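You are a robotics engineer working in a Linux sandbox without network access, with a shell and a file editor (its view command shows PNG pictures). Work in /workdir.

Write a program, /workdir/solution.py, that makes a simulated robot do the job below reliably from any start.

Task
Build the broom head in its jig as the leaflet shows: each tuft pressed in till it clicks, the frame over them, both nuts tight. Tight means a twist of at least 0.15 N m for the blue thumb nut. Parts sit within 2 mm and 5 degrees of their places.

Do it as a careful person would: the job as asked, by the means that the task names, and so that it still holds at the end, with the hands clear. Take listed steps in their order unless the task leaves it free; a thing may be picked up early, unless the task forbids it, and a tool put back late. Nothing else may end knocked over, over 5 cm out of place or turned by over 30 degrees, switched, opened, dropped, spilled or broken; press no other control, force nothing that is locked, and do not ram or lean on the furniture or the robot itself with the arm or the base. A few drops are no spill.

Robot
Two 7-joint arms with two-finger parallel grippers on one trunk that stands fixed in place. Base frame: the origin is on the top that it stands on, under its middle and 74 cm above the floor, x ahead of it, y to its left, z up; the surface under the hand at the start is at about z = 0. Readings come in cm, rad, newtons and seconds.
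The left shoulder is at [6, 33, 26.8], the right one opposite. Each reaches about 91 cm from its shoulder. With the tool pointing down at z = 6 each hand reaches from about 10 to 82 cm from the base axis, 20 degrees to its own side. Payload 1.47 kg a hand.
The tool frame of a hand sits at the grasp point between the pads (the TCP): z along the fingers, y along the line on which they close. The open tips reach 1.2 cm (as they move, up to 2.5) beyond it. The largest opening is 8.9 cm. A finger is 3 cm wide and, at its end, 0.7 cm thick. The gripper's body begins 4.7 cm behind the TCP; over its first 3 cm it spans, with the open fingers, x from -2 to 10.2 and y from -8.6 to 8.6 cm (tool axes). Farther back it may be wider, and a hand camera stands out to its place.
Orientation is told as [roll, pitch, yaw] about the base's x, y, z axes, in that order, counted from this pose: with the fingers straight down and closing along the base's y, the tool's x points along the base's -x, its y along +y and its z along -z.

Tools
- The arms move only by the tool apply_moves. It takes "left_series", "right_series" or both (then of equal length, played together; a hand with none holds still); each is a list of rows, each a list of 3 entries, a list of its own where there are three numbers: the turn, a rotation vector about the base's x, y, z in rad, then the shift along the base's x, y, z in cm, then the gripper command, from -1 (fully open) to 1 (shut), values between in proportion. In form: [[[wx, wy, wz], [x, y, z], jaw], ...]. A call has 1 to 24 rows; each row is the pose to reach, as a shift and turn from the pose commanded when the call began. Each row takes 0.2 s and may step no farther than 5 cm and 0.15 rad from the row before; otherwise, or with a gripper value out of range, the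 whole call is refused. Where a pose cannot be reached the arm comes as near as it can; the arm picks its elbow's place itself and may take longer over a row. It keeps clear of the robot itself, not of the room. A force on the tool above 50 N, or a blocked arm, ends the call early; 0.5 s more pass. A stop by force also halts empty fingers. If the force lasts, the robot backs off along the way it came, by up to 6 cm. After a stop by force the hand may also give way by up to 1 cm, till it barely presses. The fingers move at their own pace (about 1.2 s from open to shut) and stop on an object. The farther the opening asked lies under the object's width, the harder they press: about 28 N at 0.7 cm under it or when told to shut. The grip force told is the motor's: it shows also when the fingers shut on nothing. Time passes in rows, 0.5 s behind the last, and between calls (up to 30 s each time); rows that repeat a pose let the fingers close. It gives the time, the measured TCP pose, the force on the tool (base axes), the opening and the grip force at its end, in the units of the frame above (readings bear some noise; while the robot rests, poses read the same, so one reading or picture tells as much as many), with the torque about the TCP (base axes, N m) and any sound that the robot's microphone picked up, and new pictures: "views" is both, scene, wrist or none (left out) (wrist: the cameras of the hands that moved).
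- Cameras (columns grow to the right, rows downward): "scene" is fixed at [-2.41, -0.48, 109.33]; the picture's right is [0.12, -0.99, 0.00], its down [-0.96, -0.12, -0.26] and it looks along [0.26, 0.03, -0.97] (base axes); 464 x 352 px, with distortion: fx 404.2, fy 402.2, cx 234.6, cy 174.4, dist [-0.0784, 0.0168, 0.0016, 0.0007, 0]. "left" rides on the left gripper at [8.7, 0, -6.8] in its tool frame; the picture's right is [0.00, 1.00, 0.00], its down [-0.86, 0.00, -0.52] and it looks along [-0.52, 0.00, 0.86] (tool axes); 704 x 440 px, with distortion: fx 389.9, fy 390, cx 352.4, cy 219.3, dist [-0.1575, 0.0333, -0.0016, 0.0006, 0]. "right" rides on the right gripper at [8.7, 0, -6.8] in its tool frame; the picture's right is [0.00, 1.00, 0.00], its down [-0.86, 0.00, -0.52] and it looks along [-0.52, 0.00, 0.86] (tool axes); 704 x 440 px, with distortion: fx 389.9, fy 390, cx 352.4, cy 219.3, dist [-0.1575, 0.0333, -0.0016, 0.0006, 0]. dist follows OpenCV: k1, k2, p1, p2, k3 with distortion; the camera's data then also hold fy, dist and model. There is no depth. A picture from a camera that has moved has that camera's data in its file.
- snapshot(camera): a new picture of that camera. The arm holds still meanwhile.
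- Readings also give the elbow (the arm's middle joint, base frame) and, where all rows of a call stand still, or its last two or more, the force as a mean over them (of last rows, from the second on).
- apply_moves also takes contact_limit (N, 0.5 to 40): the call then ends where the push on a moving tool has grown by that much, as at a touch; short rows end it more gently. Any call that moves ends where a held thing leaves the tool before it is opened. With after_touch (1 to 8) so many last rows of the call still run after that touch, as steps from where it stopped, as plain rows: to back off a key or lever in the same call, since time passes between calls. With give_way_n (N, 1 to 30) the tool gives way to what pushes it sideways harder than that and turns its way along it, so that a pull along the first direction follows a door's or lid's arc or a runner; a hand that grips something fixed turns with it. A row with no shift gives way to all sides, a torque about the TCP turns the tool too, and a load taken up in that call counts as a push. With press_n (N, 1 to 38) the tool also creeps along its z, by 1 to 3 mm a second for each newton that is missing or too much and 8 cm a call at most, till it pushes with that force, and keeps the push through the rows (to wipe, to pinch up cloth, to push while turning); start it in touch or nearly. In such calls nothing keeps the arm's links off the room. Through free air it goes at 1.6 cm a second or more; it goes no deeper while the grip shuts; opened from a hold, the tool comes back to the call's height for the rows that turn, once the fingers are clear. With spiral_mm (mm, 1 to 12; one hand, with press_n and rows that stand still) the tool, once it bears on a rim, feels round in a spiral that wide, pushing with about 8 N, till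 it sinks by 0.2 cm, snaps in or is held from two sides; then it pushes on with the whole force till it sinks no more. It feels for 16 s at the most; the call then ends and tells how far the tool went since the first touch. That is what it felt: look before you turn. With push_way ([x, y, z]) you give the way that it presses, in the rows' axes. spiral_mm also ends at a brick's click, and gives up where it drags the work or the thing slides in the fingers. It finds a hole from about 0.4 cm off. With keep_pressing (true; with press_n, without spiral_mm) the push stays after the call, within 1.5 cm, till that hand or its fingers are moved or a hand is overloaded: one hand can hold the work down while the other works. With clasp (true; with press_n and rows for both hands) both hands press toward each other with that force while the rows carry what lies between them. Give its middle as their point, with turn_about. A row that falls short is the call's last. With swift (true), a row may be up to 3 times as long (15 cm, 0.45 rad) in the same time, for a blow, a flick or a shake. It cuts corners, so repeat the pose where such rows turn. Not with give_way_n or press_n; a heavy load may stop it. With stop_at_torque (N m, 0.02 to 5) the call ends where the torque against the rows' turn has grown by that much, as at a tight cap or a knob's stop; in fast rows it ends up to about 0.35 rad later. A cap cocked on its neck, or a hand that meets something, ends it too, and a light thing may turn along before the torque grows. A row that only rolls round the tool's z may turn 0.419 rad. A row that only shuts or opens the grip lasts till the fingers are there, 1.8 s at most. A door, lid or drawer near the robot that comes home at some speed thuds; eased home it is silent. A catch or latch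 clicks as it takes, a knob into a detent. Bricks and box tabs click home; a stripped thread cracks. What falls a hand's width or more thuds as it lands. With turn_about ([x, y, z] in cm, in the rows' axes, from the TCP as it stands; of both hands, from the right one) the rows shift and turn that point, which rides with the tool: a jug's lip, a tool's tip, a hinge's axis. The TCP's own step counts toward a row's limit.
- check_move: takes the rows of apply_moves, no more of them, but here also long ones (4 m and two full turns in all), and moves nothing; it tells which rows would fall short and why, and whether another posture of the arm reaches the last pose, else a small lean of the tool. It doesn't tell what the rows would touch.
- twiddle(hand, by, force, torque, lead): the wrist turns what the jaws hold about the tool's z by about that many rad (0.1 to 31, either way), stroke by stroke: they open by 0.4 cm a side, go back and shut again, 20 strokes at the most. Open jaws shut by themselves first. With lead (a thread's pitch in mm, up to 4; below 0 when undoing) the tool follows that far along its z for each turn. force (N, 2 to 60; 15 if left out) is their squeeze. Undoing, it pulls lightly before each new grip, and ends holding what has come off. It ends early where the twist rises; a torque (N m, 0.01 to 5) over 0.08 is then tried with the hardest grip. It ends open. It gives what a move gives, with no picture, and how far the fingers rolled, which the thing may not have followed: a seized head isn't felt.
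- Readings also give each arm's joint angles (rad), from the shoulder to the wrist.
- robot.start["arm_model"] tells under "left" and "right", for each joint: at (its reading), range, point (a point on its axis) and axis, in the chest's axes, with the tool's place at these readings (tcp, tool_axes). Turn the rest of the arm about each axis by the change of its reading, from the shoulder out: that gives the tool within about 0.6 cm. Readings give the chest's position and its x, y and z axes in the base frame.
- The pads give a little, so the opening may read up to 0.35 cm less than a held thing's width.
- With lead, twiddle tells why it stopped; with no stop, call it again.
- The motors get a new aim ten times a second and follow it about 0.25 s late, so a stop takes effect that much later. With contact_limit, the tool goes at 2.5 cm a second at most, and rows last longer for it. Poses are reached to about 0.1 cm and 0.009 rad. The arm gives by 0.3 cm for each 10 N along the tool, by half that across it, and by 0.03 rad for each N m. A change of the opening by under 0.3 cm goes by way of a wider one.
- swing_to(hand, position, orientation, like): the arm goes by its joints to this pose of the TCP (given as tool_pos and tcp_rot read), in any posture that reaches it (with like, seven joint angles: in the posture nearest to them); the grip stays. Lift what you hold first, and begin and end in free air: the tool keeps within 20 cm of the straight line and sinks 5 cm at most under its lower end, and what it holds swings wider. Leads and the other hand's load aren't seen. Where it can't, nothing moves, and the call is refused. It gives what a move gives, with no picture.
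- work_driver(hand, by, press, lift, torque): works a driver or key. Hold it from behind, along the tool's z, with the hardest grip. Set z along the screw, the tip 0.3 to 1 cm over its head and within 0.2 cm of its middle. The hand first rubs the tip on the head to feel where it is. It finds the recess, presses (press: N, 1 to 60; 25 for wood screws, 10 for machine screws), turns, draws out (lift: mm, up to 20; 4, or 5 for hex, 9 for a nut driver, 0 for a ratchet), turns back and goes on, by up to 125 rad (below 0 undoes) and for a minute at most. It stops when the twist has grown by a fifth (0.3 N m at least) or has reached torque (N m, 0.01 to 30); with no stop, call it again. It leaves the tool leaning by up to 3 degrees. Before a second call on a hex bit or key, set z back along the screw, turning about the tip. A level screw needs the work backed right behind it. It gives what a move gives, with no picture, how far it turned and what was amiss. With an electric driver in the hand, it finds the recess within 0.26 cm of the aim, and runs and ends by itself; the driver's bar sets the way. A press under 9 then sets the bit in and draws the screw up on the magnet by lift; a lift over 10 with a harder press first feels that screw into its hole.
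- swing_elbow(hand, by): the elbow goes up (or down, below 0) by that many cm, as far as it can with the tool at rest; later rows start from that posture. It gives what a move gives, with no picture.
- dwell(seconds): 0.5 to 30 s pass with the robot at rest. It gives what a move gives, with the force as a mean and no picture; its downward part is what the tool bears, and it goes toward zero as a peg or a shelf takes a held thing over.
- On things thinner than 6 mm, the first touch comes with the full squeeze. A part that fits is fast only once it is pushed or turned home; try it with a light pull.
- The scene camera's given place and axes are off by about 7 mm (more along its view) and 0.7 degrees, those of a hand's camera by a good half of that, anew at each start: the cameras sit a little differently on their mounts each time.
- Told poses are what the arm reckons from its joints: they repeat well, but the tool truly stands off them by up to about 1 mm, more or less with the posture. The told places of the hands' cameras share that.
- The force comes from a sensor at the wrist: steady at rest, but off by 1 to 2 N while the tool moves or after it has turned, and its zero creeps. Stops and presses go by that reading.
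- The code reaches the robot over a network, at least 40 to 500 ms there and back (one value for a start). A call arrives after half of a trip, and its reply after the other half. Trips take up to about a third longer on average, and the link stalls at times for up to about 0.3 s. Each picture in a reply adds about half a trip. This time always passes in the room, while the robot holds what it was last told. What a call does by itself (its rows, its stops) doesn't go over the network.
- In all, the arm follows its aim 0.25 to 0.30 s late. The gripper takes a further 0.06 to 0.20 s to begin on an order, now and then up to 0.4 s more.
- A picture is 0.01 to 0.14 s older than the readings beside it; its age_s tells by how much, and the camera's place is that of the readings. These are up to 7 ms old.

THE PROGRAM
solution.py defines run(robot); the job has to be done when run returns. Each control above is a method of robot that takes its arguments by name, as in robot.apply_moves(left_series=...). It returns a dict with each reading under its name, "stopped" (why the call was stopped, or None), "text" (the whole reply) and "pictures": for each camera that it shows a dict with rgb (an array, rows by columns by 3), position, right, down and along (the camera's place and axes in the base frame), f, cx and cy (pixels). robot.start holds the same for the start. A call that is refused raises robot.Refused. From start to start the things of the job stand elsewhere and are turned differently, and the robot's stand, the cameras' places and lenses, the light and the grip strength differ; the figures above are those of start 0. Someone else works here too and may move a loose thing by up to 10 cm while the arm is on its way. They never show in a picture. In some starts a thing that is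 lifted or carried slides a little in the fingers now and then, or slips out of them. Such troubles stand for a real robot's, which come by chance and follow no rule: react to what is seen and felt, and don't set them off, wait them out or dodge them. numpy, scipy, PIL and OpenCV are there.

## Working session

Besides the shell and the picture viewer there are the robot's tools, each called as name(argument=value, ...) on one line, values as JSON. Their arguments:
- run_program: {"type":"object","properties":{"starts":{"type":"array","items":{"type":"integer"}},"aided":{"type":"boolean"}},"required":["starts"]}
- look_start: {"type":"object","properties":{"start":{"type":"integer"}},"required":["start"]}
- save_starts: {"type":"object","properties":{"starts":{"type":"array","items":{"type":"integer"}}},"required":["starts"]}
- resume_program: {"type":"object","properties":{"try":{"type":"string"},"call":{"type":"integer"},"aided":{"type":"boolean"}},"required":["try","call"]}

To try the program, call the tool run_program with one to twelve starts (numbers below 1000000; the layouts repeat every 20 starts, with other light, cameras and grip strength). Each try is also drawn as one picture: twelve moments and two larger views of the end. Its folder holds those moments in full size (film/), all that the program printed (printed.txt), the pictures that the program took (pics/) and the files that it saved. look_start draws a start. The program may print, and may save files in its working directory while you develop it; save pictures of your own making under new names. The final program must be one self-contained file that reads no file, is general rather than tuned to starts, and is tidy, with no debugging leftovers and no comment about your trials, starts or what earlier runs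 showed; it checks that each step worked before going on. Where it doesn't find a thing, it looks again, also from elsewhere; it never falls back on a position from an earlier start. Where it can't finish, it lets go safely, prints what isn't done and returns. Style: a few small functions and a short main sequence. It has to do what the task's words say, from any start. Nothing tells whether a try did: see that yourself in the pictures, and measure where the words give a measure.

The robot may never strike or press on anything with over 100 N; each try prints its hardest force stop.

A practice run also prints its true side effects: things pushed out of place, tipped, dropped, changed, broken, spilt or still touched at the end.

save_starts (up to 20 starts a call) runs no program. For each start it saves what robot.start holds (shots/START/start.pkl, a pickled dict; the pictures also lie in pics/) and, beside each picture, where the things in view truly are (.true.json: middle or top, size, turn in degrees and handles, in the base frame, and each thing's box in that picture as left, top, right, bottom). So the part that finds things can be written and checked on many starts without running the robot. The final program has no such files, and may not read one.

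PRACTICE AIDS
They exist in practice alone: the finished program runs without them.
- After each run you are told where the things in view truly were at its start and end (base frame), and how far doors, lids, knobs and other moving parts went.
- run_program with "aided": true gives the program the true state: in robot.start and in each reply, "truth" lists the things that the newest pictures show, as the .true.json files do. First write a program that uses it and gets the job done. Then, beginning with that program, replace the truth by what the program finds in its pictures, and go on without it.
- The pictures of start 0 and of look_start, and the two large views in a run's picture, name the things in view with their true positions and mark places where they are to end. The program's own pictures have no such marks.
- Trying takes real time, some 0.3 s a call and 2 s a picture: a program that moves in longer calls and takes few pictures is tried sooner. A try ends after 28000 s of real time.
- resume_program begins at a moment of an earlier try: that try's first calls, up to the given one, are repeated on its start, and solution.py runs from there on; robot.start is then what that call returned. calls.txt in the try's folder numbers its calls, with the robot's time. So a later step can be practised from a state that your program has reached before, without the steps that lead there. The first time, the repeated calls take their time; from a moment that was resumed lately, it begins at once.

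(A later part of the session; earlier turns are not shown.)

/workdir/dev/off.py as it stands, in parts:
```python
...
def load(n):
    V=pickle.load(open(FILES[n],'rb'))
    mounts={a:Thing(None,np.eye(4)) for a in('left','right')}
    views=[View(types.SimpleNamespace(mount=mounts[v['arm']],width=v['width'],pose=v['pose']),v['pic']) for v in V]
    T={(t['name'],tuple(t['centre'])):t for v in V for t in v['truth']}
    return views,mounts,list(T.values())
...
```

```bash
cd /workdir && cat src/p5*.py src/p6*.py
```

```text
# ---------------------------------------------------------------- grasp planning

CLEARANCE = 0.12
SQUEEZE = 0.9
SLANTS = np.radians(np.linspace(-60, 60, 17))
# Where a part may sit on the pads: how far from their middle line and how far in from their tips.
PAD_SPOTS = list(product((0, 0.5, -0.5, 1, -1, 1.4, -1.4), (1.6, 1, 0.6, 0.3, 0, -0.3)))


@dataclass
class Grasp:
    part: Thing
    hold: np.ndarray    # the tool's pose in the part's frame
    width: float
    effort: float
    room: float = 0.9   # how much wider the fingers open
    arm: Arm = None

    @property
    def opening(self):
        return self.width + self.room

    @property
    def holds(self):
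        return self.arm.opening < self.width and abs(self.arm.width - self.width) < 0.45

    @property
    def held(self):
        return Thing(self.part.shape, self.arm.pose @ inverse(self.hold))


def mounting_grasps(part):
    """Grasps from straight above. On a tuft the fingers sit off its middle, to stay clear of its neighbour."""
    if part.pose[2, 2] < 0.8:
        return []
    if part.shape is NUT:
        return [Grasp(part, spin @ tool_at(0, 0, height, 0), 2.4, effort)
                for spin in spins(16, 2 * np.pi) for height, effort in ((1.75, 0), (2.6, 2))]
    hold, width = (tool_at(0, 0, 2.0, QUARTER), 4.6) if part.shape is FRAME else (tool_at(-0.6, 0, 3.8, 0), 2.45)
    return [Grasp(part, spin @ hold, width, 0) for spin in spins(2, 2 * np.pi)]


def pinches(shape):
    """Where two pads can pinch a shape: the height on its axis, the line of closing, the width and the effort."""
    if shape is NUT:
        return [(0, spin[:3, 1], 2.4, 0) for spin in spins(12, 2 * np.pi)] + [(0, UP, 2.0, 0), (0, -UP, 2.0, 0)]
    if shape is FRAME:
        return []
    return [(height, spin[:3, 1], width, (3.2 - height) / 2)
            for height in (3.2, 1.2, -0.6) for spin, width in zip(spins(4, 2 * np.pi), [2.45, 2.25] * 2)]


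def slanting_grasps(part):
    """Grasps on any two opposite faces with the hand at a slant, by the middle or by an edge of the pads."""
    for height, normal, width, effort in pinches(part.shape):
        point, across = moved(part.pose, height * UP), part.pose[:3, :3] @ normal
        if abs(across[2]) > 0.75:
            continue
        level = tool_at(*point, np.arctan2(-across[0], across[1])) @ turn(x=-np.arcsin(across[2]))
        for slant, (aside, inset) in product(SLANTS, PAD_SPOTS):
            tool = level @ turn(y=slant) @ shift(aside, 0, inset - fingertip(width))
            risk = 2 * slant ** 2 + 6 * abs(across[2]) + 4 / 9 ** inset + 4 / 9 ** (1.6 - abs(aside))
            if clears_bench(tool, width) and part.distance(moved(tool, hand_points(width + Grasp.room))).min() > -0.1:
                yield Grasp(part, inverse(part.pose) @ tool, width, effort + risk)


def clears_bench(tool, width):
    return moved(tool, hand_points(width + Grasp.room))[:, 2].min() > CLEARANCE


def laid_down(grasp, attitudes):
    """The part's pose on the bench at the origin, in the first attitude that the grasp allows; or None."""
    for attitude in attitudes:
        pose = shift(*-attitude[:2, 3], -Thing(grasp.part.shape, attitude).bottom) @ attitude
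        if (pose @ grasp.hold)[2, 2] < -0.45 and clears_bench(pose @ grasp.hold, grasp.width):
            return pose
    return None


def stood_up(grasp):
    """As laid_down, but upright. A nut has two faces, and falls onto one if it is let go leaning that way."""
    if grasp.part.shape is not NUT:
        return laid_down(grasp, [turn()])
    return laid_down(grasp, [face @ turn(*tip * grasp.hold[:3, 1])
                             for tip in (0, 0.53, -0.53) for face in (turn(), turn(y=np.pi))])


def crowding(bench, grasp, pose):
    """How near the open hand comes to other things with the part in this pose; infinite if it would touch one."""
    points = moved(pose @ grasp.hold, hand_points(grasp.opening))
    gaps = np.array([thing.distance(points).min() for thing in bench.things()
                     if thing is not grasp.part and thing.distance(points[::20]).min() < 6])
    return (0.4 / gaps).sum() if (gaps > CLEARANCE).all() else np.inf


def free_spots(bench, grasp):
    """Level places on the bench or on a board; first the roomy ones that are near and easy to reach."""
    x, y, _ = bench.block.place
    spots = lattice([18, y - 44, 0], [x + 16, y + 44, 0], 3)
    room = np.full(len(spots), 7.0)
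    for thing in bench.things():
        if thing.shape is BOARD:
            inside = (thing.shape.corners.max(0) - abs(moved(inverse(thing.pose), spots)))[:, :2].min(1)
            spots[inside > 0, 2] = BOARD_TOP
            room = np.minimum(room, 1.5 * abs(inside))
        elif thing is not grasp.part and thing.shape is not BENCH_TOP:
            room = np.minimum(room, thing.distance(spots * [1, 1, 0] + UP))
    stretch = abs(np.linalg.norm((spots - grasp.arm.shoulder)[:, :2], axis=1) - 42)
    efforts = stretch / 6 + np.linalg.norm(spots - grasp.part.place, axis=1) / 30 - room
    return [spots[index] for index in np.argsort(efforts) if room[index] > 2.5]


def find_spot(bench, rest, grasps, next_arms):
    """A pose like this one at the origin, but where there is room for the grasps and one of the next arms reaches."""
    spots = (spot for spot in free_spots(bench, grasps[0])
             if any(bench.reaches(arm, tool_at(*spot + 3 * UP, np.pi)) for arm in next_arms))
    for spot in islice(spots, 0 if rest is None else 60):
        poses = [shift(*spot) @ spin @ rest for spin in spins(12, 2 * np.pi)]
        efforts = [sum(crowding(bench, grasp, pose) for grasp in grasps) for pose in poses]
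        for index in np.argsort(efforts):
            if efforts[index] < 5 and all(bench.reaches(grasps[0].arm, poses[index] @ grasp.hold) for grasp in grasps):
                return poses[index]
    return None


def ways_to_take(bench, grasp, arms):
    """The grasp with each arm and opening, and what it costs then. Those that have failed cost more or are left out."""
    tool = grasp.part.pose @ grasp.hold
    for room in (1.8, 0.9):
        effort = grasp.effort + 1.5 / room + crowding(bench, replace(grasp, room=room), grasp.part.pose)
        for arm in arms:
            stretch = abs(np.linalg.norm(wrist(tool) - arm.shoulder) - 38) / 15
            failures = [1 + 3 * near(pose, tool, 2, 0.6) for pose in arm.failures
                        if np.linalg.norm(wrist(pose) - wrist(tool)) < 5]
            if effort < np.inf and len(failures) < 2:
                yield replace(grasp, arm=arm, room=room, effort=effort + stretch + sum(failures))


def workable(bench, grasps, arms):
    """The grasps that one of the arms can take, the easy ones first."""
    for first in range(0, len(grasps), 300):
        options = [way for grasp in grasps[first:first + 300] for way in ways_to_take(bench, grasp, arms)]
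        for grasp in sorted(options, key=lambda option: option.effort):
            if bench.reaches(grasp.arm, grasp.part.pose @ grasp.hold):
                yield grasp


def plan_grasp(bench, seat):
    """A grasp on a part for the seat, and where to set it down first if it can't be mounted from that grasp.

    Such a part is stood up in the clear or, failing that, laid where there is room to stand it up next.
    """
    parts = [part for part in bench.loose if part.shape is seat.shape]
    parts = [part for part in parts if bench.is_at(part, seat, 9)] or parts
    fitters = [arm for arm in bench.arms if bench.reaches(arm, tool_at(*bench.on_block(seat).place + 2 * UP, np.pi))]
    straight = [grasp for part in parts for grasp in mounting_grasps(part)]
    for grasp in workable(bench, straight, fitters):
        return grasp, None

    grasps = sorted(straight + [grasp for part in parts for grasp in slanting_grasps(part)], key=lambda grasp: grasp.effort)
    righting = [grasp for grasp in grasps if stood_up(grasp) is not None]
    for grasp in islice(workable(bench, righting, bench.arms), 8):
        if (spot := find_spot(bench, stood_up(grasp), [grasp], fitters)) is not None:
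            return grasp, spot
    for grasp in islice(workable(bench, grasps, bench.arms), 8):
        sequels = [sequel for sequel in righting
                   if sequel.part is grasp.part and laid_down(sequel, [grasp.part.pose]) is not None]
        if (spot := find_spot(bench, laid_down(grasp, [grasp.part.pose]), [grasp] + sequels[:1], bench.arms)) is not None:
            return grasp, spot
    raise Trouble("none is in sight and in reach")



# ---------------------------------------------------------------- handling

def take(bench, grasp):
    """Checks from close by that the part is still there, and grips it."""
    arm, part, tool = grasp.arm, grasp.part, grasp.part.pose @ grasp.hold
    bench.grasp = grasp
    arm.failures.append(tool)
    arm.grip(grasp.opening)
    bench.bring(arm, tool @ shift(z=-6))
    bench.loose.remove(part)
    view, seen = arm.look(), replace(part)
    fit = refine({seen: ON_THE_LEVEL / 4}, [view], reaches=(10, 6, 4))
    if view.shows(part.place, bench.things()) and (fit < 0.25 or not near(seen.pose, part.pose, 0.6, np.inf)):
        raise Trouble("it is no longer where it was")
    arm.slide(tool @ shift(z=-4))
    arm.slide(tool, step=0.4, contact_limit=6)
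    arm.settle(tool)
    arm.grip(grasp.width - SQUEEZE)
    if not grasp.holds:
        raise Trouble("the fingers missed it")
    arm.failures.pop()


def slid(part, tool):
    """The part as it is, and as it may have slid or turned between the pads."""
    slides = [shift(z=0.3 * steps) for steps in (0, 1, -1, 2, -2, 3, -3, 4, -4)]
    slides += [tool @ slide @ inverse(tool) for steps in (1, -1, 2, -2) for slide in (shift(x=0.4 * steps), turn(y=0.08 * steps))]
    return [Thing(part.shape, slide @ part.pose) for slide in slides]


def refit_hold(grasp, view, covers=()):
    """Sees how the part sits in the fingers by now."""
    if not grasp.holds:
        raise Trouble("it slipped out of the fingers")
    tool = grasp.arm.pose
    for _ in range(3):
        rivals = slid(grasp.held, tool)
        fits = [refine({rival: IN_THE_HAND}, [view], covers, (8, 5, 3, 2), pivot=tool) for rival in rivals]
        best = np.argmax(fits) if max(fits) > fits[0] + 0.1 else 0
        if fits[best] > 0.25:
            grasp.hold = inverse(rivals[best].pose) @ tool
        if best == 0:
            return


def let_go(bench):
    """Opens the hand and draws it back."""
    grasp, bench.grasp = bench.grasp, None
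    with suppress(Trouble):
        grasp.arm.grip(max(grasp.width, grasp.arm.width) + 0.9)
        if grasp.arm.pose[2, 3] < TRAVEL_Z - 4:
            grasp.arm.slide(grasp.arm.pose @ shift(z=-4), step=1.0)


def set_down(bench, spot):
    grasp, arm = bench.grasp, bench.grasp.arm
    bench.bring(arm, shift(z=3) @ spot @ grasp.hold)
    refit_hold(grasp, arm.look())
    arm.settle(shift(z=0.8) @ spot @ grasp.hold)
    arm.touch_down(1.3, 3)
    let_go(bench)


def fetch(bench, seat):
    """Grips a part for the seat the right way, by way of other places where need be."""
    for _ in range(4):
        grasp, spot = plan_grasp(bench, seat)
        take(bench, grasp)
        if spot is None:
            return
        set_down(bench, spot)
        bench.survey(seat)
    raise Trouble("it cannot be stood up")


def back_off(bench, seat):
    """Ends a step that failed: leaves a part that has entered its seat there, and sets any other down."""
    grasp = bench.grasp
    with suppress(Trouble):
        if grasp and grasp.holds and not bench.is_at(grasp.held, seat, ENTRY[seat.shape] - 0.3):
            spot = None if seat.shape is FRAME else find_spot(bench, stood_up(grasp), [grasp], bench.arms)
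            set_down(bench, grasp.part.pose if spot is None else spot)
    if bench.grasp:
        let_go(bench)
```

```bash
cd /workdir && cat src/p7*.py dev/log.py ed.py lg.sh par.sh build.sh; ls dev runs | head -120
```

```text
# ---------------------------------------------------------------- the job

# How far over its seat a part is when it meets the rim of its socket or the tips of the studs.
ENTRY = {YELLOW_TUFT: 0.9, BLACK_TUFT: 0.9, FRAME: 2.8, NUT: 1.5}
OVER_THE_TUFTS = 7.3
# Where to try for a hole, across and along the row, from where it shows.
PECKS = [(0, 0), (0, 0), (0, 0.14), (0, -0.14), (0.12, 0.07), (-0.12, -0.07), (0.12, -0.07), (-0.12, 0.07),
         (0, 0.28), (0, -0.28), (0, 0.42), (0, -0.42)]
TIGHT = 0.27    # N m
WRIST_RANGE = np.array([-2.95, 2.95])


class Fitting:
    """A held part on its way into its seat. The hand's camera faces the open end of the row."""

    def __init__(self, bench, seat):
        self.bench, self.seat, self.grasp, self.arm = bench, seat, bench.grasp, bench.grasp.arm
        self.entered = bench.is_at(self.grasp.held, seat, ENTRY[seat.shape] - 0.3)
        self.side = np.sign(-heading(self.arm.pose) if self.entered or seat.shape is FRAME else seat.place[1])
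        seat.pose = shift(*seat.place) @ turn(z=-self.side * QUARTER - heading(self.grasp.hold))

    @property
    def height(self):
        return self.grasp.held.place[2] - self.seat.place[2]

    def tool(self, height, across=0.0, along=0.0):
        """The tool's pose with the part so high over its seat and so far aside."""
        return self.bench.block.pose @ shift(across, along, height) @ self.seat.pose @ self.grasp.hold

    def line_up(self):
        view = self.arm.look()
        hiders = [self.bench.on_block(seat) for seat in self.bench.mounted if self.seat.shape in (seat.shape, FRAME)]
        refit_hold(self.grasp, view, hiders)
        if self.seat.shape is not FRAME:
            self.bench.track_head([view], ACROSS_THE_ROW, [self.grasp.held])

    def feel_past(self, rim, force, lookout=(0.5, 0, 0)):
        """Lowers the part past a rim at this height; where it bears on the rim, lifts it and tries beside."""
        for aside in PECKS:
            self.arm.settle(shift(z=rim) @ self.tool(*lookout))
            self.line_up()
            self.arm.settle(self.tool(rim + 0.5, *aside))
            self.arm.touch_down(1.15, force)
            if self.height < rim - 0.45 or self.arm.heard_click:
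                return
            if self.seat.shape is not FRAME:
                self.grasp.hold = shift(z=self.height - rim) @ self.grasp.hold
            self.arm.slide(shift(z=1) @ self.arm.pose, step=0.5)
        raise Trouble("it does not go in")

    def offer(self, *rims):
        """Carries the frame or a nut over and starts it onto the studs."""
        if not self.entered:
            self.bench.bring(self.arm, self.tool(rims[0] + 2.5), height=21)
            self.line_up()
            for rim in rims:
                self.feel_past(rim, 4)

    def press(self):
        """Presses a tuft in till it clicks. It is lined up beside its socket, where its plug shows best."""
        rim, lookout = ENTRY[self.seat.shape], (2.5, 0, 2 * self.side)
        if not self.entered:
            self.bench.bring(self.arm, shift(z=rim) @ self.tool(*lookout), height=25)
        for again in range(3):
            if again or not self.entered:
                self.feel_past(rim, 7, lookout)
            for force in (10, 18):
                self.arm.touch_down(self.height + 1, force)
                if any(arm.heard_click for arm in self.bench.arms):
                    return
            self.arm.slide(shift(z=1.5) @ self.arm.pose, step=0.2, contact_limit=6)
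        raise Trouble("it does not click")

    def lower(self):
        """Lowers the frame over the tufts onto the block."""
        self.offer(OVER_THE_TUFTS, ENTRY[FRAME])
        self.arm.touch_down(self.height + 0.5, 6, step=0.15)
        if self.height > 0.5:
            raise Trouble("it sticks above the block")

    def regrip(self, axis, yaw):
        self.arm.grip(self.grasp.width + 0.9)
        goal = tool_at(*axis[:2], self.seat.place[2] + 1.8, yaw)
        self.arm.play(self.arm.line(goal, angle=0.4), swift=True)
        self.arm.grip(self.grasp.width - SQUEEZE)
        if not self.grasp.holds:
            raise Trouble("it came off the stud")

    def screw(self):
        """Runs a nut down in quarter turns, which keep the fingers clear of the tufts, and tightens it."""
        self.offer(ENTRY[NUT])
        arm, axis, snug = self.arm, self.grasp.held.place, False
        stops = heading(arm.pose) - arm.side * arm.joints[6] + WRIST_RANGE
        start, finish = np.clip(heading(self.bench.block.pose) + QUARTER * (np.array([0.5, -0.5]) - self.side), *stops)
        for _ in range(int(20 * np.pi / max(start - finish, 0.5))):
            self.regrip(axis, start)
            slack, end = arm.twist, shift(z=-0.08) @ turned(arm.pose, (finish - start) * UP)
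            snug = snug or not arm.play(arm.line(end, angle=0.2), swift=True, stop_at_torque=0.1)
            for pose in arm.line(end, angle=0.05) if snug else []:
                arm.play([pose], swift=True)
                if arm.twist - slack > TIGHT:
                    return
            snug = arm.twist - slack > 0.08
        raise Trouble("it does not get tight")


def mount(bench, seat, drive_home):
    """Fetches a part and fits it. After a mishap, looks the bench over and tries again."""
    for arm in bench.arms:
        arm.heard_click = False
    for attempt in range(10):
        try:
            if attempt or not bench.mounted or seat.shape is FRAME:
                bench.survey(seat)
            fetch(bench, seat)
            drive_home(Fitting(bench, seat))
            bench.mounted.append(seat)
            let_go(bench)
            return True
        except Trouble as trouble:
            print(f"Trouble with a {seat.shape.name}: {trouble}")
            back_off(bench, seat)
    return False


def leaflet_steps():
    """The seats, in the block's frame and in the leaflet's order, each with what drives its part home."""
    return ([(Thing(YELLOW_TUFT, shift(0, y, 11.2)), Fitting.press) for y in SOCKETS[[3, 4, 2, 5]]]
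            + [(Thing(BLACK_TUFT, shift(0, y, 11.2)), Fitting.press) for y in SOCKETS[[1, 0, 6, 7]]]
            + [(Thing(FRAME, shift(z=8.9)), Fitting.lower)]
            + [(Thing(NUT, shift(0, y, 10.5)), Fitting.screw) for y in STUDS])


def run(robot):
    bench, steps = Bench(robot), leaflet_steps()
    bench.clear_hands()
    while steps and mount(bench, *steps[0]):
        steps.pop(0)
    bench.clear_hands()
    print("Not fitted: " + ", ".join(seat.shape.name for seat, _ in steps) if steps else "The broom head is built.")


# ---- dev logging
import pickle as _pk, time as _time, traceback as _tb
np.set_printoptions(suppress=True,precision=2,linewidth=200)
_S=dict(t=0,truth={},n=0,bench=None,calls=0)
def L(*a):
    with open('log.txt','a') as f: print('%4d %6.0f'%(_S['calls'],_S['t']),*a,file=f)
def _truth(r):
    _S['t']=r.get('time',_S['t'])
    if r.get('truth'): _S['truth']=r['truth']
def _tr(th):
    key={'yellow':'yellow br','black':'black br','blue':'nut','white':'frame','red':'block'}[th.shape.colour]
    c=[t for t in _S['truth'] if key in t['name']]
    if not c: return ''
    t=min(c,key=lambda t:np.linalg.norm(th.place-t['centre']))
    return 'err %s tilt %s/%.0f dyaw %.0f'%(th.place-t['centre'],t.get('tilt'),np.degrees(np.arccos(np.clip(th.pose[2,2],-1,1))),(np.degrees(heading(th.pose))-t['yaw']+45)%90-45)
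_N={v:k for k,v in list(globals().items()) if isinstance(v,Shape)}
def _pack(ts): return [(_N[t.shape],t.pose.copy()) for t in ts]
def _wrap(owner,name,before=None,after=None):
    f=getattr(owner,name) if owner else globals()[name]
    def g(*a,**k):
        s=before(*a,**k) if before else None
        r=f(*a,**k)
        if after: after(r,s,*a,**k)
        return r
    if owner: setattr(owner,name,g)
    else: globals()[name]=g
def _rd(arm,r):
    _truth(r)
    if r.get('heard') or r.get('stopped'): L('     .',arm.name[0],r.get('heard'),(r.get('stopped') or '')[:150],r[arm.name+'_tool_pos'],r[arm.name+'_force'])
_wrap(Arm,'read',_rd)
def _cnt(*a,**k): _S['calls']+=1
_wrap(Arm,'order',_cnt)
def _look(self):
    self.play([self.pose]); r=self.robot.snapshot(camera=self.name); _truth(r); _cnt()
    p=r['pictures'][self.name]; b=_S['bench']; _S['n']+=1
    d=dict(arm=self.name,pose=self.pose,width=self.width,pic={**p,'rgb':cv2.imencode('.png',p['rgb'])[1]},truth=r.get('truth'),mount=self.mount.pose,
      block=b.block and b.block.pose,mounted=_pack(b.mounted),grasp=b.grasp and (_N[b.grasp.part.shape],b.grasp.part.pose,b.grasp.hold,b.grasp.holds))
    _pk.dump(d,open('v%03d.pkl'%_S['n'],'wb'))
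    return View(self,p)
Arm.look=_look
_wrap(Bench,'__init__',after=lambda r,s,b,rob:_S.update(bench=b))
_Q=[]
_wrap(None,'refine',after=lambda r,s,*a,**k:_Q.append(round(float(r),2)))
def _state(b):
    _pk.dump(dict(lists=[_pack(x) for x in(b.room,b.fixtures,b.loose,b.mounted,[b.block])],rest=[a.rest for a in b.arms],mounts=[a.mount.pose for a in b.arms],surveys=b.surveys),open('state%04d.pkl'%_S['calls'],'wb'))
def _sv(r,s,b,seat):
    L('SURVEY v%d-%d'%(s+1,_S['n']),'block',b.block.place[:2],_tr(b.block),'loose',len(b.loose),'mounted',len(b.mounted))
    for p in b.loose: L('       *',p.shape.name,p.place,_tr(p))
_wrap(Bench,'survey',lambda *a:_S['n'],_sv)
def _tk(b,g):
    _Q.clear(); L('  take',g.arm.name,g.part.shape.name,g.part.place,'tilt %.0f tool %.0f effort %.1f room %.1f'%(*np.degrees(np.arccos(np.clip([g.part.pose[2,2],-(g.part.pose@g.hold)[2,2]],-1,1))),g.effort,g.room)); return g.part.place.copy()
_wrap(None,'take',_tk,lambda r,s,b,g:L('    taken v%d'%_S['n'],_Q[-1:],'w',g.arm.width,_tr(g.held)))
def _rh(r,s,g,view,covers=()):
    d=inverse(g.hold)@s; a=inverse(g.hold)[:3,3]-inverse(s)[:3,3]
    L('    hold v%d'%_S['n'],_Q[0],max(_Q),len(_Q)//17,'d',a,np.degrees(Rotation.from_matrix(d[:3,:3]).as_rotvec()).round(1),_tr(g.held))
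_wrap(None,'refit_hold',lambda g,*a:(_Q.clear(),g.hold.copy())[1],_rh)
_wrap(Bench,'track_head',lambda b,*a:b.block.pose.copy(),lambda r,s,b,*a:L('    head',_Q[-1],(b.block.place-s[:3,3])[:2],'%.2f'%np.degrees(heading(b.block.pose)),_tr(b.block)[:18]))
def _td(r,s,arm,*a,**k):
    g=_S['bench'].grasp; L('    touch',a,'z %.2f>%.2f'%(s[2],g.held.place[2]),'xy',(g.held.place-s)[:2],'F',arm.force,_tr(g.held))
_wrap(Arm,'touch_down',lambda *a,**k:_S['bench'].grasp.held.place,_td)
_wrap(None,'set_down',lambda b,spot:L('  set_down',spot[:3,3]))
_wrap(Fitting,'regrip',lambda f,*a:L('      stroke tw %.2f'%f.arm.twist,'F',f.arm.force,'w',f.arm.width,'j7 %.2f'%f.arm.joints[6],_tr(f.bench.on_block(f.seat))))
def _mb(b,seat,*a):
    if b.block: _state(b)
    L('MOUNT',len(b.mounted),seat.shape.name,seat.place)
_wrap(None,'mount',_mb,lambda r,s,b,seat,*a:L('  ->',r,_tr(b.on_block(seat)),'tw',[a.twist for a in b.arms]))
_wrap(None,'back_off',lambda b,seat:L('TROUBLE v%d'%_S['n'],_Q[-1:],_tb.format_exc().strip().split('\n')[-1][:400],[f.name for f in _tb.extract_tb(__import__('sys').exc_info()[2]) if f.name!='g']))
def sub(f,a,b):
    f=__import__('glob').glob('/workdir/src/'+f+'*')[0] if '/' not in f else f
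    s=open(f).read(); assert s.count(a)==1,(f,s.count(a),a); open(f,'w').write(s.replace(a,b))
def between(f,a,b,new):
    f=__import__('glob').glob('/workdir/src/'+f+'*')[0] if '/' not in f else f
    s=open(f).read(); i=s.index(a); j=s.index(b,i) if b else len(s); open(f,'w').write(s[:i]+new+s[j:])
#!/bin/sh
# lg.sh run pattern
grep -E "$2" runs/$1/log.txt | sed 's/  */ /g; s/stopped in row//; s/the force on the tool changed.*along as t\?/F/; s/<run_path>.Trouble: //; s/np.float64//' | cut -c1-${3:-170}
#!/bin/sh
export OMP_NUM_THREADS=1 OPENBLAS_NUM_THREADS=1
(timeout 560 python3 -u $1 0 1 2 3 4 5 6 7 8 9 > /tmp/a.txt 2>&1 & timeout 560 python3 -u $1 10 11 12 13 14 15 16 17 18 19 > /tmp/b.txt 2>&1; wait); cat /tmp/a.txt /tmp/b.txt | sed 's/  */ /g'
#!/bin/sh
cd /workdir && cat src/p*.py "$@" > solution.py
dev:
base.py
cam.py
e1.py
e2.py
e3.py
e4.py
e5.py
e6.py
e7.py
log.py
off.py
p3_arm_cartesian.py
stats.py
t1.py
t10.py
t11.py
t12.py
t13.py
t14.py
t15.py
t16.py
t17.py
t2.py
t3.py
t4.py
t5.py
t6.py
t7.py
t8.py
t9.py

runs:
002_start1
003_start0
004_start0
005_start1
005_start16
006_start16
007_start16
008_start1
009_start1
010_start16
011_start20
011_start23
011_start24
011_start25
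011_start26
011_start29
011_start30
011_start31
011_start32
011_start33
011_start34
011_start37
012_start21
012_start22
012_start24
012_start27
012_start28
012_start31
012_start34
012_start35
012_start36
012_start37
012_start38
012_start39
013_start1
013_start15
013_start16
013_start19
014_start40
014_start43
014_start44
014_start45
014_start46
014_start48
014_start49
014_start51
014_start52
014_start53
014_start54
014_start57
```

```bash
cd /workdir && ls shots | head -50 | tr '\n' ' '; python3 - <<'E'
import json,glob
for s in range(40):
    seen={}
    for f in glob.glob(f'shots/{s}/pics/*.true.json'):
        d=json.load(open(f))
        d=d if isinstance(d,list) else d.get('things',d)
        for t in d:
            if 'nut' in t['name']: seen[t['name']]=t
    if seen: print(s,[(t['name'][-6:],t['centre'],t.get('tilt')) for t in seen.values()])
E
for r in 40 53 57; do echo == $r; ./lg.sh 014_start$r "nut" 150 | grep -v stroke | head -24; done
```

```text
0 1 10 11 12 13 14 15 16 17 18 19 2 3 4 5 6 7 8 9 0 [('mb nut', [50.7, -17.7, 1.0], 0)]
1 [('mb nut', [21.7, -1.4, 1.0], 0)]
2 [('mb nut', [47.8, -39.0, 1.9], 0)]
3 [('mb nut', [20.9, -7.6, 1.0], 0)]
4 [('mb nut', [46.1, -27.8, 1.0], 0)]
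5 [('mb nut', [32.8, -27.5, 1.9], 0)]
6 [('mb nut', [29.3, -34.5, 1.0], 0)]
7 [('mb nut', [35.1, -5.0, 1.0], 0)]
8 [('mb nut', [49.0, -3.3, 1.0], 0)]
9 [('mb nut', [33.1, -42.4, 1.0], 0)]
10 [('mb nut', [24.6, -33.2, 1.0], 0)]
11 [('mb nut', [34.4, -14.9, 1.9], 0)]
12 [('mb nut', [23.6, -21.5, 1.0], 0)]
13 [('mb nut', [35.1, -36.9, 1.9], 0)]
14 [('mb nut', [41.5, -29.7, 1.0], 0)]
15 [('mb nut', [22.3, -29.6, 1.0], 0)]
16 [('mb nut', [42.5, -37.7, 1.0], 0)]
17 [('mb nut', [41.5, -30.2, 1.0], 0)]
18 [('mb nut', [21.6, -32.4, 1.0], 0)]
19 [('mb nut', [39.0, -19.7, 1.0], 0)]
== 40
 78 96 * thumb nut [ 50.59 -17.74 1. ] err [-0.11 -0.04 -0. ] tilt 0/0 dyaw 8
 78 96 * thumb nut [43.51 22.97 1.16] err [-0.09 0.07 -0.04] tilt 90/89 dyaw -0
 232 384 * thumb nut [ 50.58 -17.72 1. ] err [-0.12 -0.02 0. ] tilt 0/0 dyaw -44
 232 384 * thumb nut [43.5 22.96 1.15] err [-0.1 0.06 -0.05] tilt 90/81 dyaw 1
 347 596 * thumb nut [ 50.59 -17.74 1. ] err [-0.11 -0.04 0. ] tilt 0/0 dyaw -36
 616 1041 * thumb nut [ 50.58 -17.74 1. ] err [-0.12 -0.04 -0. ] tilt 0/0 dyaw -12
 616 1041 * thumb nut [43.51 22.97 1.17] err [-7.19 40.67 0.17] tilt 0/89 dyaw -27
 655 1128 MOUNT 9 thumb nut [ 0. 14.2 10.5]
 655 1128 take right thumb nut [ 50.58 -17.74 1. ] tilt 0 tool 0 effort 3.5 room 1.8
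 824 1422 MOUNT 10 thumb nut [ 0. -14.2 10.5]
 824 1422 take left thumb nut [43.51 22.97 1.17] tilt 89 tool 15 effort 9.4 room 1.8
 916 1574 * thumb nut [18.09 -5.9 1. ] err [-21.31 -25. -9.5 ] tilt 0/0 dyaw 39
 916 1574 take right thumb nut [18.09 -5.9 1. ] tilt 0 tool 0 effort 2.6 room 1.8
1190 2067 * thumb nut [39.27 -9.26 10.51] err [ -0.13 -28.36 0.01] tilt 0/0 dyaw 39
1190 2067 take right thumb nut [39.27 -9.26 10.51] tilt 0 tool 0 effort 3.1 room 1.8
1432 2515 * thumb nut [39.26 -9.24 10.47] err [-0.04 -0.04 -0.03] tilt 180/0 dyaw 18
1432 2515 take right thumb nut [39.26 -9.24 10.47] tilt 0 tool 0 effort 3.3 room 1.8
1670 2957 * thumb nut [39.23 -9.24 10.49] err [ -0.17 -28.34 -0.01] tilt 0/0 dyaw 15
1670 2957 take right thumb nut [39.23 -9.24 10.49] tilt 0 tool 0 effort 3.2 room 1.8
1909 3396 * thumb nut [39.35 -9.25 10.46] err [-0.05 -0.05 -0.04] tilt 180/0 dyaw -2
1909 3396 take right thumb nut [39.35 -9.25 10.46] tilt 0 tool 0 effort 3.3 room 1.8
2151 3846 * thumb nut [39.33 -9.24 10.51] err [ -0.07 -28.44 0.01] tilt 0/0 dyaw -19
2151 3846 take right thumb nut [39.33 -9.24 10.51] tilt 0 tool 0 effort 3.2 room 1.8
2393 4293 * thumb nut [39.31 -9.23 10.48] err [-0.09 -0.03 -0.02] tilt 180/0 dyaw 40
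== 53
 74 104 * thumb nut [ 35.11 -37.04 1.9 ] err [ 0.01 -0.14 0. ] tilt 0/0 dyaw -19
 74 104 * thumb nut [41.49 9.99 1.18] err [-0.01 -0.01 -0.02] tilt 90/89 dyaw 1
 216 385 * thumb nut [ 35.1 -37.04 1.9 ] err [-0. -0.14 0. ] tilt 0/0 dyaw -19
 216 385 * thumb nut [41.51 10.01 1.13] err [ 0.01 0.01 -0.07] tilt 90/89 dyaw 1
 330 602 * thumb nut [ 35.11 -37.04 1.9 ] err [ 0.01 -0.14 0. ] tilt 0/0 dyaw -31
 330 602 * thumb nut [41.51 9.99 1.17] err [ 0.01 -0.01 -0.03] tilt 90/89 dyaw 0
 522 961 * thumb nut [ 35.11 -37.01 1.9 ] err [ 0.01 -0.11 0. ] tilt 0/0 dyaw 22
 522 961 * thumb nut [41.5 10.02 1.16] err [ 0. 0.02 -0.04] tilt 90/90 dyaw 1
 659 1218 * thumb nut [41.5 9.99 1.17] err [-0. -0.01 -0.03] tilt 90/88 dyaw 0
 659 1218 * thumb nut [ 35.1 -37.03 1.9 ] err [ 0. -0.13 0. ] tilt 0/0 dyaw 39
 750 1385 * thumb nut [ 35.09 -37.02 1.9 ] err [-0.01 -0.12 0. ] tilt 0/0 dyaw -26
 750 1385 * thumb nut [41.5 10.01 1.14] err [ 0. 0.01 -0.06] tilt 90/89 dyaw 1
 851 1553 * thumb nut [ 35.1 -37.04 1.9 ] err [-0. -0.14 0. ] tilt 0/0 dyaw 26
 851 1553 * thumb nut [41.52 9.99 1.16] err [ 0.02 -0.01 -0.04] tilt 90/89 dyaw -0
 888 1626 MOUNT 9 thumb nut [ 0. 14.2 10.5]
 888 1626 take right thumb nut [ 35.1 -37.04 1.9 ] tilt 0 tool 0 effort 4.8 room 0.9
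 990 1794 * thumb nut [ 46.71 -24.73 1. ] err [ 0.01 -0.13 0. ] tilt 0/0 dyaw -31
 990 1794 * thumb nut [41.49 10.02 1.16] err [-0.01 0.02 -0.04] tilt 90/88 dyaw 2
 990 1794 take right thumb nut [ 46.71 -24.73 1. ] tilt 0 tool 0 effort 3.2 room 1.8
1132 2064 MOUNT 10 thumb nut [ 0. -14.2 10.5]
1132 2064 take left thumb nut [41.49 10.02 1.16] tilt 88 tool 15 effort 6.8 room 1.8
1220 2217 * thumb nut [47.98 20.14 1. ] err [ 0.08 -0.06 0. ] tilt 180/0 dyaw 25
1220 2217 take left thumb nut [47.98 20.14 1. ] tilt 0 tool 0 effort 2.5 room 1.8
1476 2682 * thumb nut [ 34.52 -24.25 10.51] err [ 0.02 -0.05 0.01] tilt 180/0 dyaw 32
== 57
 78 109 * thumb nut [36.97 58.34 1. ] err [-0.03 -0.06 0. ] tilt 0/0 dyaw 44
 78 109 * thumb nut [ 41.56 -30.22 1. ] err [ 0.06 -0.02 0. ] tilt 0/0 dyaw -18
 249 452 * thumb nut [ 41.58 -30.24 1. ] err [ 0.08 -0.04 -0. ] tilt 0/0 dyaw 41
 249 452 * thumb nut [37.01 58.32 1. ] err [ 0.01 -0.08 -0. ] tilt 0/0 dyaw 44
 455 829 * thumb nut [ 41.58 -30.25 1. ] err [ 0.08 -0.05 0. ] tilt 0/0 dyaw -19
 455 829 * thumb nut [36.93 58.36 1. ] err [-0.07 -0.04 0. ] tilt 0/0 dyaw -17
 546 1018 * thumb nut [ 41.56 -30.27 1. ] err [ 0.06 -0.07 -0. ] tilt 0/0 dyaw 28
 546 1018 * thumb nut [36.99 58.34 1. ] err [-0.01 -0.06 -0. ] tilt 0/0 dyaw 0
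 641 1188 * thumb nut [ 41.56 -30.23 1. ] err [ 0.06 -0.03 -0. ] tilt 0/0 dyaw 26
 641 1188 * thumb nut [36.96 58.34 1. ] err [-0.04 -0.06 -0. ] tilt 0/0 dyaw -29
 946 1640 * thumb nut [ 41.56 -30.25 1. ] err [ 0.06 -0.05 -0. ] tilt 0/0 dyaw 15
 946 1640 * thumb nut [37. 58.33 1. ] err [-0. -0.07 -0. ] tilt 0/0 dyaw 32
 985 1720 MOUNT 9 thumb nut [ 0. 14.2 10.5]
 985 1720 take left thumb nut [37. 58.33 1. ] tilt 0 tool 0 effort 2.4 room 1.8
1091 1890 * thumb nut [ 41.56 -30.23 1. ] err [ 0.06 -0.03 -0. ] tilt 0/0 dyaw -23
1091 1890 * thumb nut [43.85 56.05 1. ] err [-0.05 -0.05 0. ] tilt 0/0 dyaw 28
1091 1890 take left thumb nut [43.85 56.05 1. ] tilt 0 tool 0 effort 2.8 room 1.8
1220 2109 * thumb nut [ 41.55 -30.27 1. ] err [ 0.05 -0.07 0. ] tilt 0/0 dyaw 23
1220 2109 * thumb nut [46.79 56.16 1. ] err [-0.11 -0.04 0. ] tilt 0/0 dyaw -23
1220 2109 take left thumb nut [46.79 56.16 1. ] tilt 0 tool 0 effort 2.9 room 1.8
1303 2258 * thumb nut [47.33 47.2 2.08] err [-0.07 -0. -0.02] tilt 90/89 dyaw 1
1303 2258 * thumb nut [ 41.55 -30.24 1. ] err [ 0.05 -0.04 0. ] tilt 0/0 dyaw -0
1303 2258 take right thumb nut [ 41.55 -30.24 1. ] tilt 0 tool 0 effort 2.2 room 1.8
1394 2428 * thumb nut [ 52.67 -11.35 1. ] err [ 0.07 -0.05 0. ] tilt 0/0 dyaw 12
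```

```bash
cd /workdir && cat dev/off.py dev/t9.py dev/t16.py; du -sh runs; df -h . | tail -1
```

```text
import glob,pickle,sys,time,types
exec(''.join(open(f).read() for f in sorted(glob.glob('/workdir/src/p*.py'))))
np.set_printoptions(suppress=True,precision=2,linewidth=200)
FILES={int(f.split('start')[1].split('/')[0])%20:f for f in sorted(glob.glob('/workdir/runs/01[12]_*/views.pkl'))}
def load(n):
    V=pickle.load(open(FILES[n],'rb'))
    mounts={a:Thing(None,np.eye(4)) for a in('left','right')}
    views=[View(types.SimpleNamespace(mount=mounts[v['arm']],width=v['width'],pose=v['pose']),v['pic']) for v in V]
    T={(t['name'],tuple(t['centre'])):t for v in V for t in v['truth']}
    return views,mounts,list(T.values())
def tp(t): return shift(*t['centre'])@turn(z=np.radians(t['yaw']))
def draw(view,things,scale=2,crop=None,reach=3,hidden=None):
    im=cv2.resize(view.picture['rgb'][:,:,::-1],None,fx=scale,fy=scale,interpolation=cv2.INTER_CUBIC)
    P=[]
    for t in things:
        p,o,m=view.edges(t,reach,view.fingers if hidden is None else hidden)
        uv=(view.project(moved(t.pose,p))+.5)*scale-.5
        for q,mm in zip(uv,m): cv2.circle(im,tuple(np.round(q*8).astype(int)),8,(0,255,0) if abs(mm)<1 else (255,255,0) if np.isfinite(mm) else (255,0,255),-1,cv2.LINE_AA,3)
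    if crop:
        c=(view.project(things[0].place)+.5)*scale
        im=cv2.getRectSubPix(im,(crop,crop),tuple(map(float,np.round(c)+.5)))
    return im[::-1,::-1]
def mont(name,ims,cols):
    ims=list(ims)
    while len(ims)%cols: ims.append(ims[0]*0)
    cv2.imwrite('/workdir/v/'+name+'.png',np.vstack([np.hstack(ims[i:i+cols]) for i in range(0,len(ims),cols)]))
def calib(views,mounts,T):
    B=[t for t in T if 'block' in t['name']][0]['centre']
    block=Thing(BLOCK,shift(B[0]+.3,B[1]-.3,0)); frame=Thing(FRAME,shift(B[0]-9.5+.3,B[1]+.3,3.4))
    q=refine({block:ON_THE_LEVEL,frame:ON_THE_LEVEL,**{m:MOUNT_PLAY for m in mounts.values()}},views,reaches=(14,10,6,4,3,2))
    return block,frame,q,B
def lv(run,i):
    d=pickle.load(open(f'/workdir/runs/{run}/v{i:03d}.pkl' if not isinstance(i,str) else i,'rb'))
    pic={**d['pic'],'rgb':cv2.imdecode(d['pic']['rgb'],1)}
    v=View(types.SimpleNamespace(mount=Thing(None,d['mount']),width=d['width'],pose=d['pose']),pic); v.d=d; G=globals()
    v.tool=d['pose']; v.truth=d['truth'] or []
    if d['block'] is not None:
        v.block=Thing(BLOCK,d['block']); v.head=[Thing(G[k],d['block']@p) for k,p in d['mounted']]
    v.part=None; v.holds=False
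    if d['grasp']:
        k,p,hold,v.holds=d['grasp']; v.part=Thing(G[k],d['pose']@inverse(hold) if v.holds else p)
    return v
def true_of(v,th):
    key={'yellow':'yellow br','black':'black br','blue':'nut','white':'frame','red':'block'}[th.shape.colour]
    c=[t for t in v.truth if key in t['name']]
    return min(c,key=lambda t:np.linalg.norm(th.place-t['centre'])) if c else None
exec(open('/workdir/dev/off.py').read())
import os
def bench_for(n,fresh=False):
    class R: start=pickle.load(open(f'/workdir/shots/{n}/start.pkl','rb'))
    b=Bench(R); views,mounts,T=load(n)
    for a in b.arms: a.mount=mounts[a.name]
    b.bring=lambda *a:None
    b.arms[0].look=lambda: views[0]
    b.look_round=lambda arm,l:[v for v in views if v.mount is arm.mount]
    f=f'/tmp/bench{n}.pkl'; N={k:v for k,v in globals().items() if isinstance(v,Shape) and k.isupper()}; I={v:k for k,v in N.items()}
    if fresh or not os.path.exists(f):
        b.survey(Thing(YELLOW_TUFT,shift(0,-1.3,11.2)@turn(z=QUARTER))); pickle.dump(([[(I[t.shape],t.pose) for t in L] for L in(b.room,b.fixtures,b.loose,[b.block])],[a.rest for a in b.arms],[a.mount.pose for a in b.arms]),open(f,'wb'))
    else:
        L,r,m=pickle.load(open(f,'rb')); b.room,b.fixtures,b.loose,(b.block,)=[[Thing(N.get(k,NUT),p) for k,p in l] for l in L]
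        for a,x,y in zip(b.arms,r,m): a.rest=x; a.mount.pose=y
    return b,T
if __name__=='__main__':
  for n in map(int,sys.argv[1:]):
    t0=time.time(); b,T=bench_for(n); print('==',n,len(b.loose),b.block.place[:2].round(),'%.0fs'%(time.time()-t0),end=' '); M=[]
    for seat,_ in leaflet_steps():
        sh=seat.shape
        for _ in range(3):
            t0=time.time()
            try: g,g_spot=plan_grasp(b,seat)
            except Trouble as e: M.append(('  FAIL',sh.name,[(p.place,p.pose[:3,2]) for p in b.loose if p.shape is sh])); break
            tool=g.part.pose@g.hold
            if g_spot is None: print('%s%.1f'%(g.arm.name[0],g.effort),end=' '); b.loose.remove(g.part); break
            M.append(('  ',sh.colour,g.arm.name[0],np.round(g.part.place),'tilt %.0f>%.0f tool %.0f>%.0f cam %.1f e %.1f'%(*np.degrees(np.arccos(np.clip([g.part.pose[2,2],g_spot[2,2],-tool[2,2],-(g_spot@g.hold)[2,2]],-1,1))),tool[2,0],g.effort),np.round(g_spot[:3,3]),'%.0fs'%(time.time()-t0)))
            g.part.pose=g_spot
            if sh is NUT and abs(g_spot[2,2])>.8: g.part.pose=shift(*g_spot[:2,3],g.part.bottom+1)
            come_to_rest(g.part)
        if sh not in(NUT,FRAME): seat.pose=seat.pose@turn(z=QUARTER)
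        b.mounted.append(seat)
    print()
    for m in M: print(*m)
exec(open('/workdir/dev/off.py').read())
ims=[]
for a in sys.argv[3:]:
    r,i=a.split(':'); v=lv(r,int(i)); c=v.project(v.part.place)
    S=int(sys.argv[1])
    im=cv2.getRectSubPix(v.picture['rgb'][:,:,::-1].copy(),(S,S),tuple(map(float,c)))
    ims.append(cv2.resize(im,(330,330),interpolation=cv2.INTER_CUBIC)[::-1,::-1])
mont('a',ims,int(sys.argv[2]))
2.7G	runs
/dev/vda        252G  4.2G   77G   6% /
```

```bash
cd /workdir && awk '/MOUNT 9/,0' runs/014_start45/log.txt | sed 's/  */ /g; s/stopped in row//' | cut -c1-125 | head -75
```

```text
 635 1079 MOUNT 9 thumb nut [ 0. 14.2 10.5]
 635 1079 take right thumb nut [ 32.81 -27.61 1.9 ] tilt 0 tool 0 effort 4.2 room 1.8
 647 1104 taken v95 [0.87] w 2.56 err [ 0.09 -0.05 0.06] tilt 0/1 dyaw -33
 652 1111 hold v96 0.35 0.37 1 d [0.05 0.04 0.06] [-0. -0. -0.] err [ 0.13 0.01 -0.02] tilt 0/0 dyaw -33
 652 1111 head 0.47 [0.03 0. ] 0.03 err [ 0.03 -0.19 -
 657 1117 hold v97 0.33 0.33 1 d [-0.01 -0.02 0.02] [ 0. -0.1 -0. ] err [0.1 0.01 0.01] tilt 0/1 dyaw -33
 657 1117 TROUBLE v97 [0.28] <run_path>.Trouble: the broom head is not where it was ['mount', 'screw', 'offer', 'feel_past', 
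 657 1117 set_down [ 44.05 -49.09 1. ]
 662 1126 hold v98 0.33 0.33 1 d [0.05 0.02 0.04] [-0. 0.1 -0. ] err [ 0.06 -0.09 -0.06] tilt 0/0 dyaw -33
 666 1133 . r None  11 (right hand): the force on the tool changed by as much as was asked; the commanded pose now lies on th
 666 1133 touch (1.3, 3) z 1.75>0.95 xy [ 0.03 -0.02] F [ 0.1 -0.4 0.4] err [ 0.01 -0.18 -0.05] tilt 0/0 dyaw -33
 737 1234 head 0.89 [-0.07 0.06] 0.09 err [-0.05 -0.13 -
 737 1234 SURVEY v99-114 block [39.55 -5.03] err [-0.05 -0.13 -6.7 ] tilt 0/0 dyaw 0 loose 2 mounted 9
 737 1234 * thumb nut [ 44.12 -49.06 1. ] err [ 0.02 -0.16 0. ] tilt 0/0 dyaw 5
 737 1234 * thumb nut [27.62 30.87 1.9 ] err [ 0.02 -0.13 0. ] tilt 0/0 dyaw 2
 737 1234 take right thumb nut [ 44.12 -49.06 1. ] tilt 0 tool 0 effort 2.2 room 1.8
 748 1271 taken v115 [0.86] w 2.48 err [ 0.02 -0.17 -0.06] tilt 0/0 dyaw 6
 753 1279 hold v116 0.33 0.37 1 d [-0.1 0.02 -0.05] [-0. -0.3 0. ] err [ 0.08 -0.02 0.04] tilt 0/0 dyaw 5
 753 1279 head 0.65 [0.04 0. ] 0.03 err [-0.01 -0.13 -
 758 1284 hold v117 0.4 0.4 1 d [0.02 0.01 0.01] [-0. -0.1 -0. ] err [ 0.1 -0.01 0.01] tilt 0/0 dyaw 5
 758 1284 TROUBLE v117 [0.28] <run_path>.Trouble: the broom head is not where it was ['mount', 'screw', 'offer', 'feel_past',
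 758 1284 set_down [ 44.03 -49.03 1. ]
 763 1295 hold v118 0.31 0.31 1 d [ 0.02 -0.02 0.02] [ 0. 0. -0.] err [ 0.03 -0.08 0. ] tilt 0/0 dyaw 5
 767 1302 . r None  12 (right hand): the force on the tool changed by as much as was asked; the commanded pose now lies on th
 767 1302 touch (1.3, 3) z 1.89>0.98 xy [ 0.05 -0. ] F [-0.3 0.2 0.6] err [ 0.06 -0.14 -0.02] tilt 0/0 dyaw 5
 838 1404 head 0.89 [-0.03 0. ] 0.26 err [-0.04 -0.13 -
 838 1404 SURVEY v119-134 block [39.56 -5.03] err [-0.04 -0.13 -6.7 ] tilt 0/0 dyaw 0 loose 2 mounted 9
 838 1404 * thumb nut [ 44.04 -49.12 1. ] err [ 0.04 -0.22 0. ] tilt 0/0 dyaw 1
 838 1404 * thumb nut [27.62 30.88 1.9 ] err [ 0.02 -0.12 -0. ] tilt 0/0 dyaw -38
 838 1404 take right thumb nut [ 44.04 -49.12 1. ] tilt 0 tool 0 effort 2.2 room 1.8
 849 1433 taken v135 [0.81] w 2.39 err [ 0.04 -0.25 -0.07] tilt 0/0 dyaw -0
 854 1440 hold v136 0.36 0.36 1 d [ 0.05 -0.03 0.02] [-0. 0. -0.] err [-0.01 -0.12 -0.07] tilt 0/0 dyaw 0
 854 1440 head 0.66 [0.07 0. ] 0.12 err [ 0.03 -0.13 -
 859 1446 hold v137 0.32 0.32 1 d [0.03 0.01 0.02] [-0. -0.1 -0. ] err [ 0.06 -0.09 -0.16] tilt 1/1 dyaw 0
 859 1446 head 0.32 [-0. 0.] 0.12 err [ 0.02 -0.13 -
 863 1453 touch (1.15, 4) z 12.47>11.38 xy [0. 0.01] F [0.2 0.2 0.1] err [ 0.02 -0.02 -0.12] tilt 0/0 dyaw 0
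 863 1453 stroke tw -0.01 F [0.2 0.2 0.1] w 2.39 j7 -0.68 err [-0.01 -0.03 -1. ] tilt 0/0 dyaw 0
 867 1462 stroke tw 0.03 F [-1.4 -0.1 2.8] w 2.39 j7 0.07 err [-0.01 -0.03 -0.8 ] tilt 0/0 dyaw -1
 871 1470 stroke tw 0.06 F [-0.6 0.3 0.3] w 2.39 j7 0.08 err [-0.01 -0.03 -0.7 ] tilt 0/0 dyaw -1
 875 1480 stroke tw 0.06 F [-1.4 0.9 2.8] w 2.39 j7 0.07 err [-0.01 -0.03 -0.7 ] tilt 0/0 dyaw -1
 879 1488 stroke tw 0.04 F [-0.6 0.7 0.8] w 2.39 j7 0.08 err [-0.01 -0.03 -0.7 ] tilt 0/0 dyaw -1
 883 1497 stroke tw 0.05 F [-1.9 2. 0.1] w 2.39 j7 0.07 err [-0.01 -0.03 -0.6 ] tilt 0/0 dyaw -1
 887 1504 stroke tw 0.05 F [-0.6 0.6 0.3] w 2.39 j7 0.07 err [-0.01 -0.03 -0.6 ] tilt 0/0 dyaw -1
 891 1513 stroke tw 0.04 F [-1.1 0.9 0.7] w 2.39 j7 0.09 err [-0.01 -0.03 -0.6 ] tilt 0/0 dyaw -1
 895 1521 stroke tw 0.04 F [-1.2 0.7 0.4] w 2.39 j7 0.07 err [-0.01 -0.03 -0.6 ] tilt 0/0 dyaw -1
 899 1528 stroke tw 0.03 F [-0.7 0.6 0.6] w 2.39 j7 0.08 err [-0.01 -0.03 -0.5 ] tilt 0/0 dyaw -1
 903 1536 stroke tw 0.04 F [-1.2 -0.1 2.8] w 2.39 j7 0.08 err [-0.01 -0.03 -0.5 ] tilt 0/0 dyaw -1
 907 1544 stroke tw 0.02 F [-0.6 0.6 0.4] w 2.39 j7 0.06 err [-0.01 -0.03 -0.5 ] tilt 0/0 dyaw -1
 911 1552 stroke tw 0.05 F [-0.4 0.6 0.6] w 2.39 j7 0.07 err [-0.01 -0.03 -0.4 ] tilt 0/0 dyaw -1
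 915 1560 stroke tw 0.04 F [-0.6 0.8 0.3] w 2.39 j7 0.08 err [-0.01 -0.03 -0.4 ] tilt 0/0 dyaw -1
 919 1568 stroke tw 0.05 F [-0.5 0.5 0.7] w 2.39 j7 0.09 err [ 0.09 -0.03 -0.4 ] tilt 0/0 dyaw -1
 923 1576 stroke tw 0.05 F [-0.9 0.6 0.5] w 2.39 j7 0.07 err [-0.01 -0.03 -0.3 ] tilt 0/0 dyaw -1
 927 1585 stroke tw 0.08 F [-3.4 -1. 1.5] w 2.39 j7 0.07 err [-0.01 -0.03 -0.3 ] tilt 0/0 dyaw -1
 962 1626 stroke tw 0.07 F [-4.3 -0.2 14. ] w 2.39 j7 0.07 err [-0.01 -0.03 -0.3 ] tilt 0/0 dyaw -1
 966 1632 . r None  2 (right hand): the torque grew by the amount asked; the commanded pose is now the measured one [39.68, 9
 981 1650 -> True err [-0.01 -0.03 -0.3 ] tilt 0/0 dyaw 36 tw [0.07, 0.01]
 981 1650 MOUNT 10 thumb nut [ 0. -14.2 10.5]
 981 1650 take left thumb nut [27.62 30.88 1.9 ] tilt 0 tool 8 effort 5.5 room 1.8
 995 1687 taken v138 [0.87] w 2.48 err [-0.07 0.04 -0.05] tilt 0/0 dyaw -38
 995 1687 set_down [18. -2.1 1. ]
1000 1695 hold v139 0.39 0.42 1 d [ 0.05 -0.02 0.06] [ 0. 0.2 -0. ] err [-0.07 -0.04 -0.14] tilt 1/0 dyaw -39
1004 1703 . l None  12 (left hand): the force on the tool changed by as much as was asked; the commanded pose now lies on the
1004 1703 touch (1.3, 3) z 1.88>0.95 xy [-0.03 0.04] F [ 0.4 -0.2 -0.1] err [-0.02 -0.06 -0.05] tilt 1/0 dyaw -39
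1073 1801 head 0.78 [-0.1 -0.06] -0.31 err [ 0.02 -0.09 -
1073 1801 SURVEY v140-155 block [39.52 -5.09] err [ 0.02 -0.09 -6.7 ] tilt 0/0 dyaw -0 loose 1 mounted 10
1073 1801 * thumb nut [18.06 -2.17 1. ] err [ 0.06 -0.17 0. ] tilt 0/0 dyaw -38
1073 1801 take right thumb nut [18.06 -2.17 1. ] tilt 0 tool 0 effort 2.3 room 1.8
1084 1832 taken v156 [0.8] w 2.48 err [0.01 0.06 0.01] tilt 0/1 dyaw -39
1089 1839 hold v157 0.54 0.54 1 d [ 0.07 -0.01 0.06] [0. 0.1 0. ] err [ 0. -0.03 -0.03] tilt 1/0 dyaw -39
1089 1839 head 0.79 [0.03 0. ] -0.35 err [ 0.06 -0.09 -
1094 1844 hold v158 0.57 0.57 1 d [ 0.04 -0.03 0.03] [ 0. 0. -0.] err [ 0.06 -0.08 -0.03] tilt 0/0 dyaw -39
1094 1844 head 0.35 [0.01 0. ] -0.38 err [ 0.07 -0.09 -
1098 1852 touch (1.15, 4) z 12.52>11.33 xy [0.01 0.03] F [ 0. -0.2 -0.2] err [ 0.06 -0.04 -0.07] tilt 0/0 dyaw -40
1098 1852 stroke tw 0.00 F [ 0. -0.2 -0.2] w 2.48 j7 1.96 err [-0.03 0.01 -0.9 ] tilt 0/0 dyaw -40
1102 1859 stroke tw -0.03 F [-0.1 0. -0.6] w 2.45 j7 2.73 err [-0.03 -0.09 -0.8 ] tilt 0/0 dyaw -41
```

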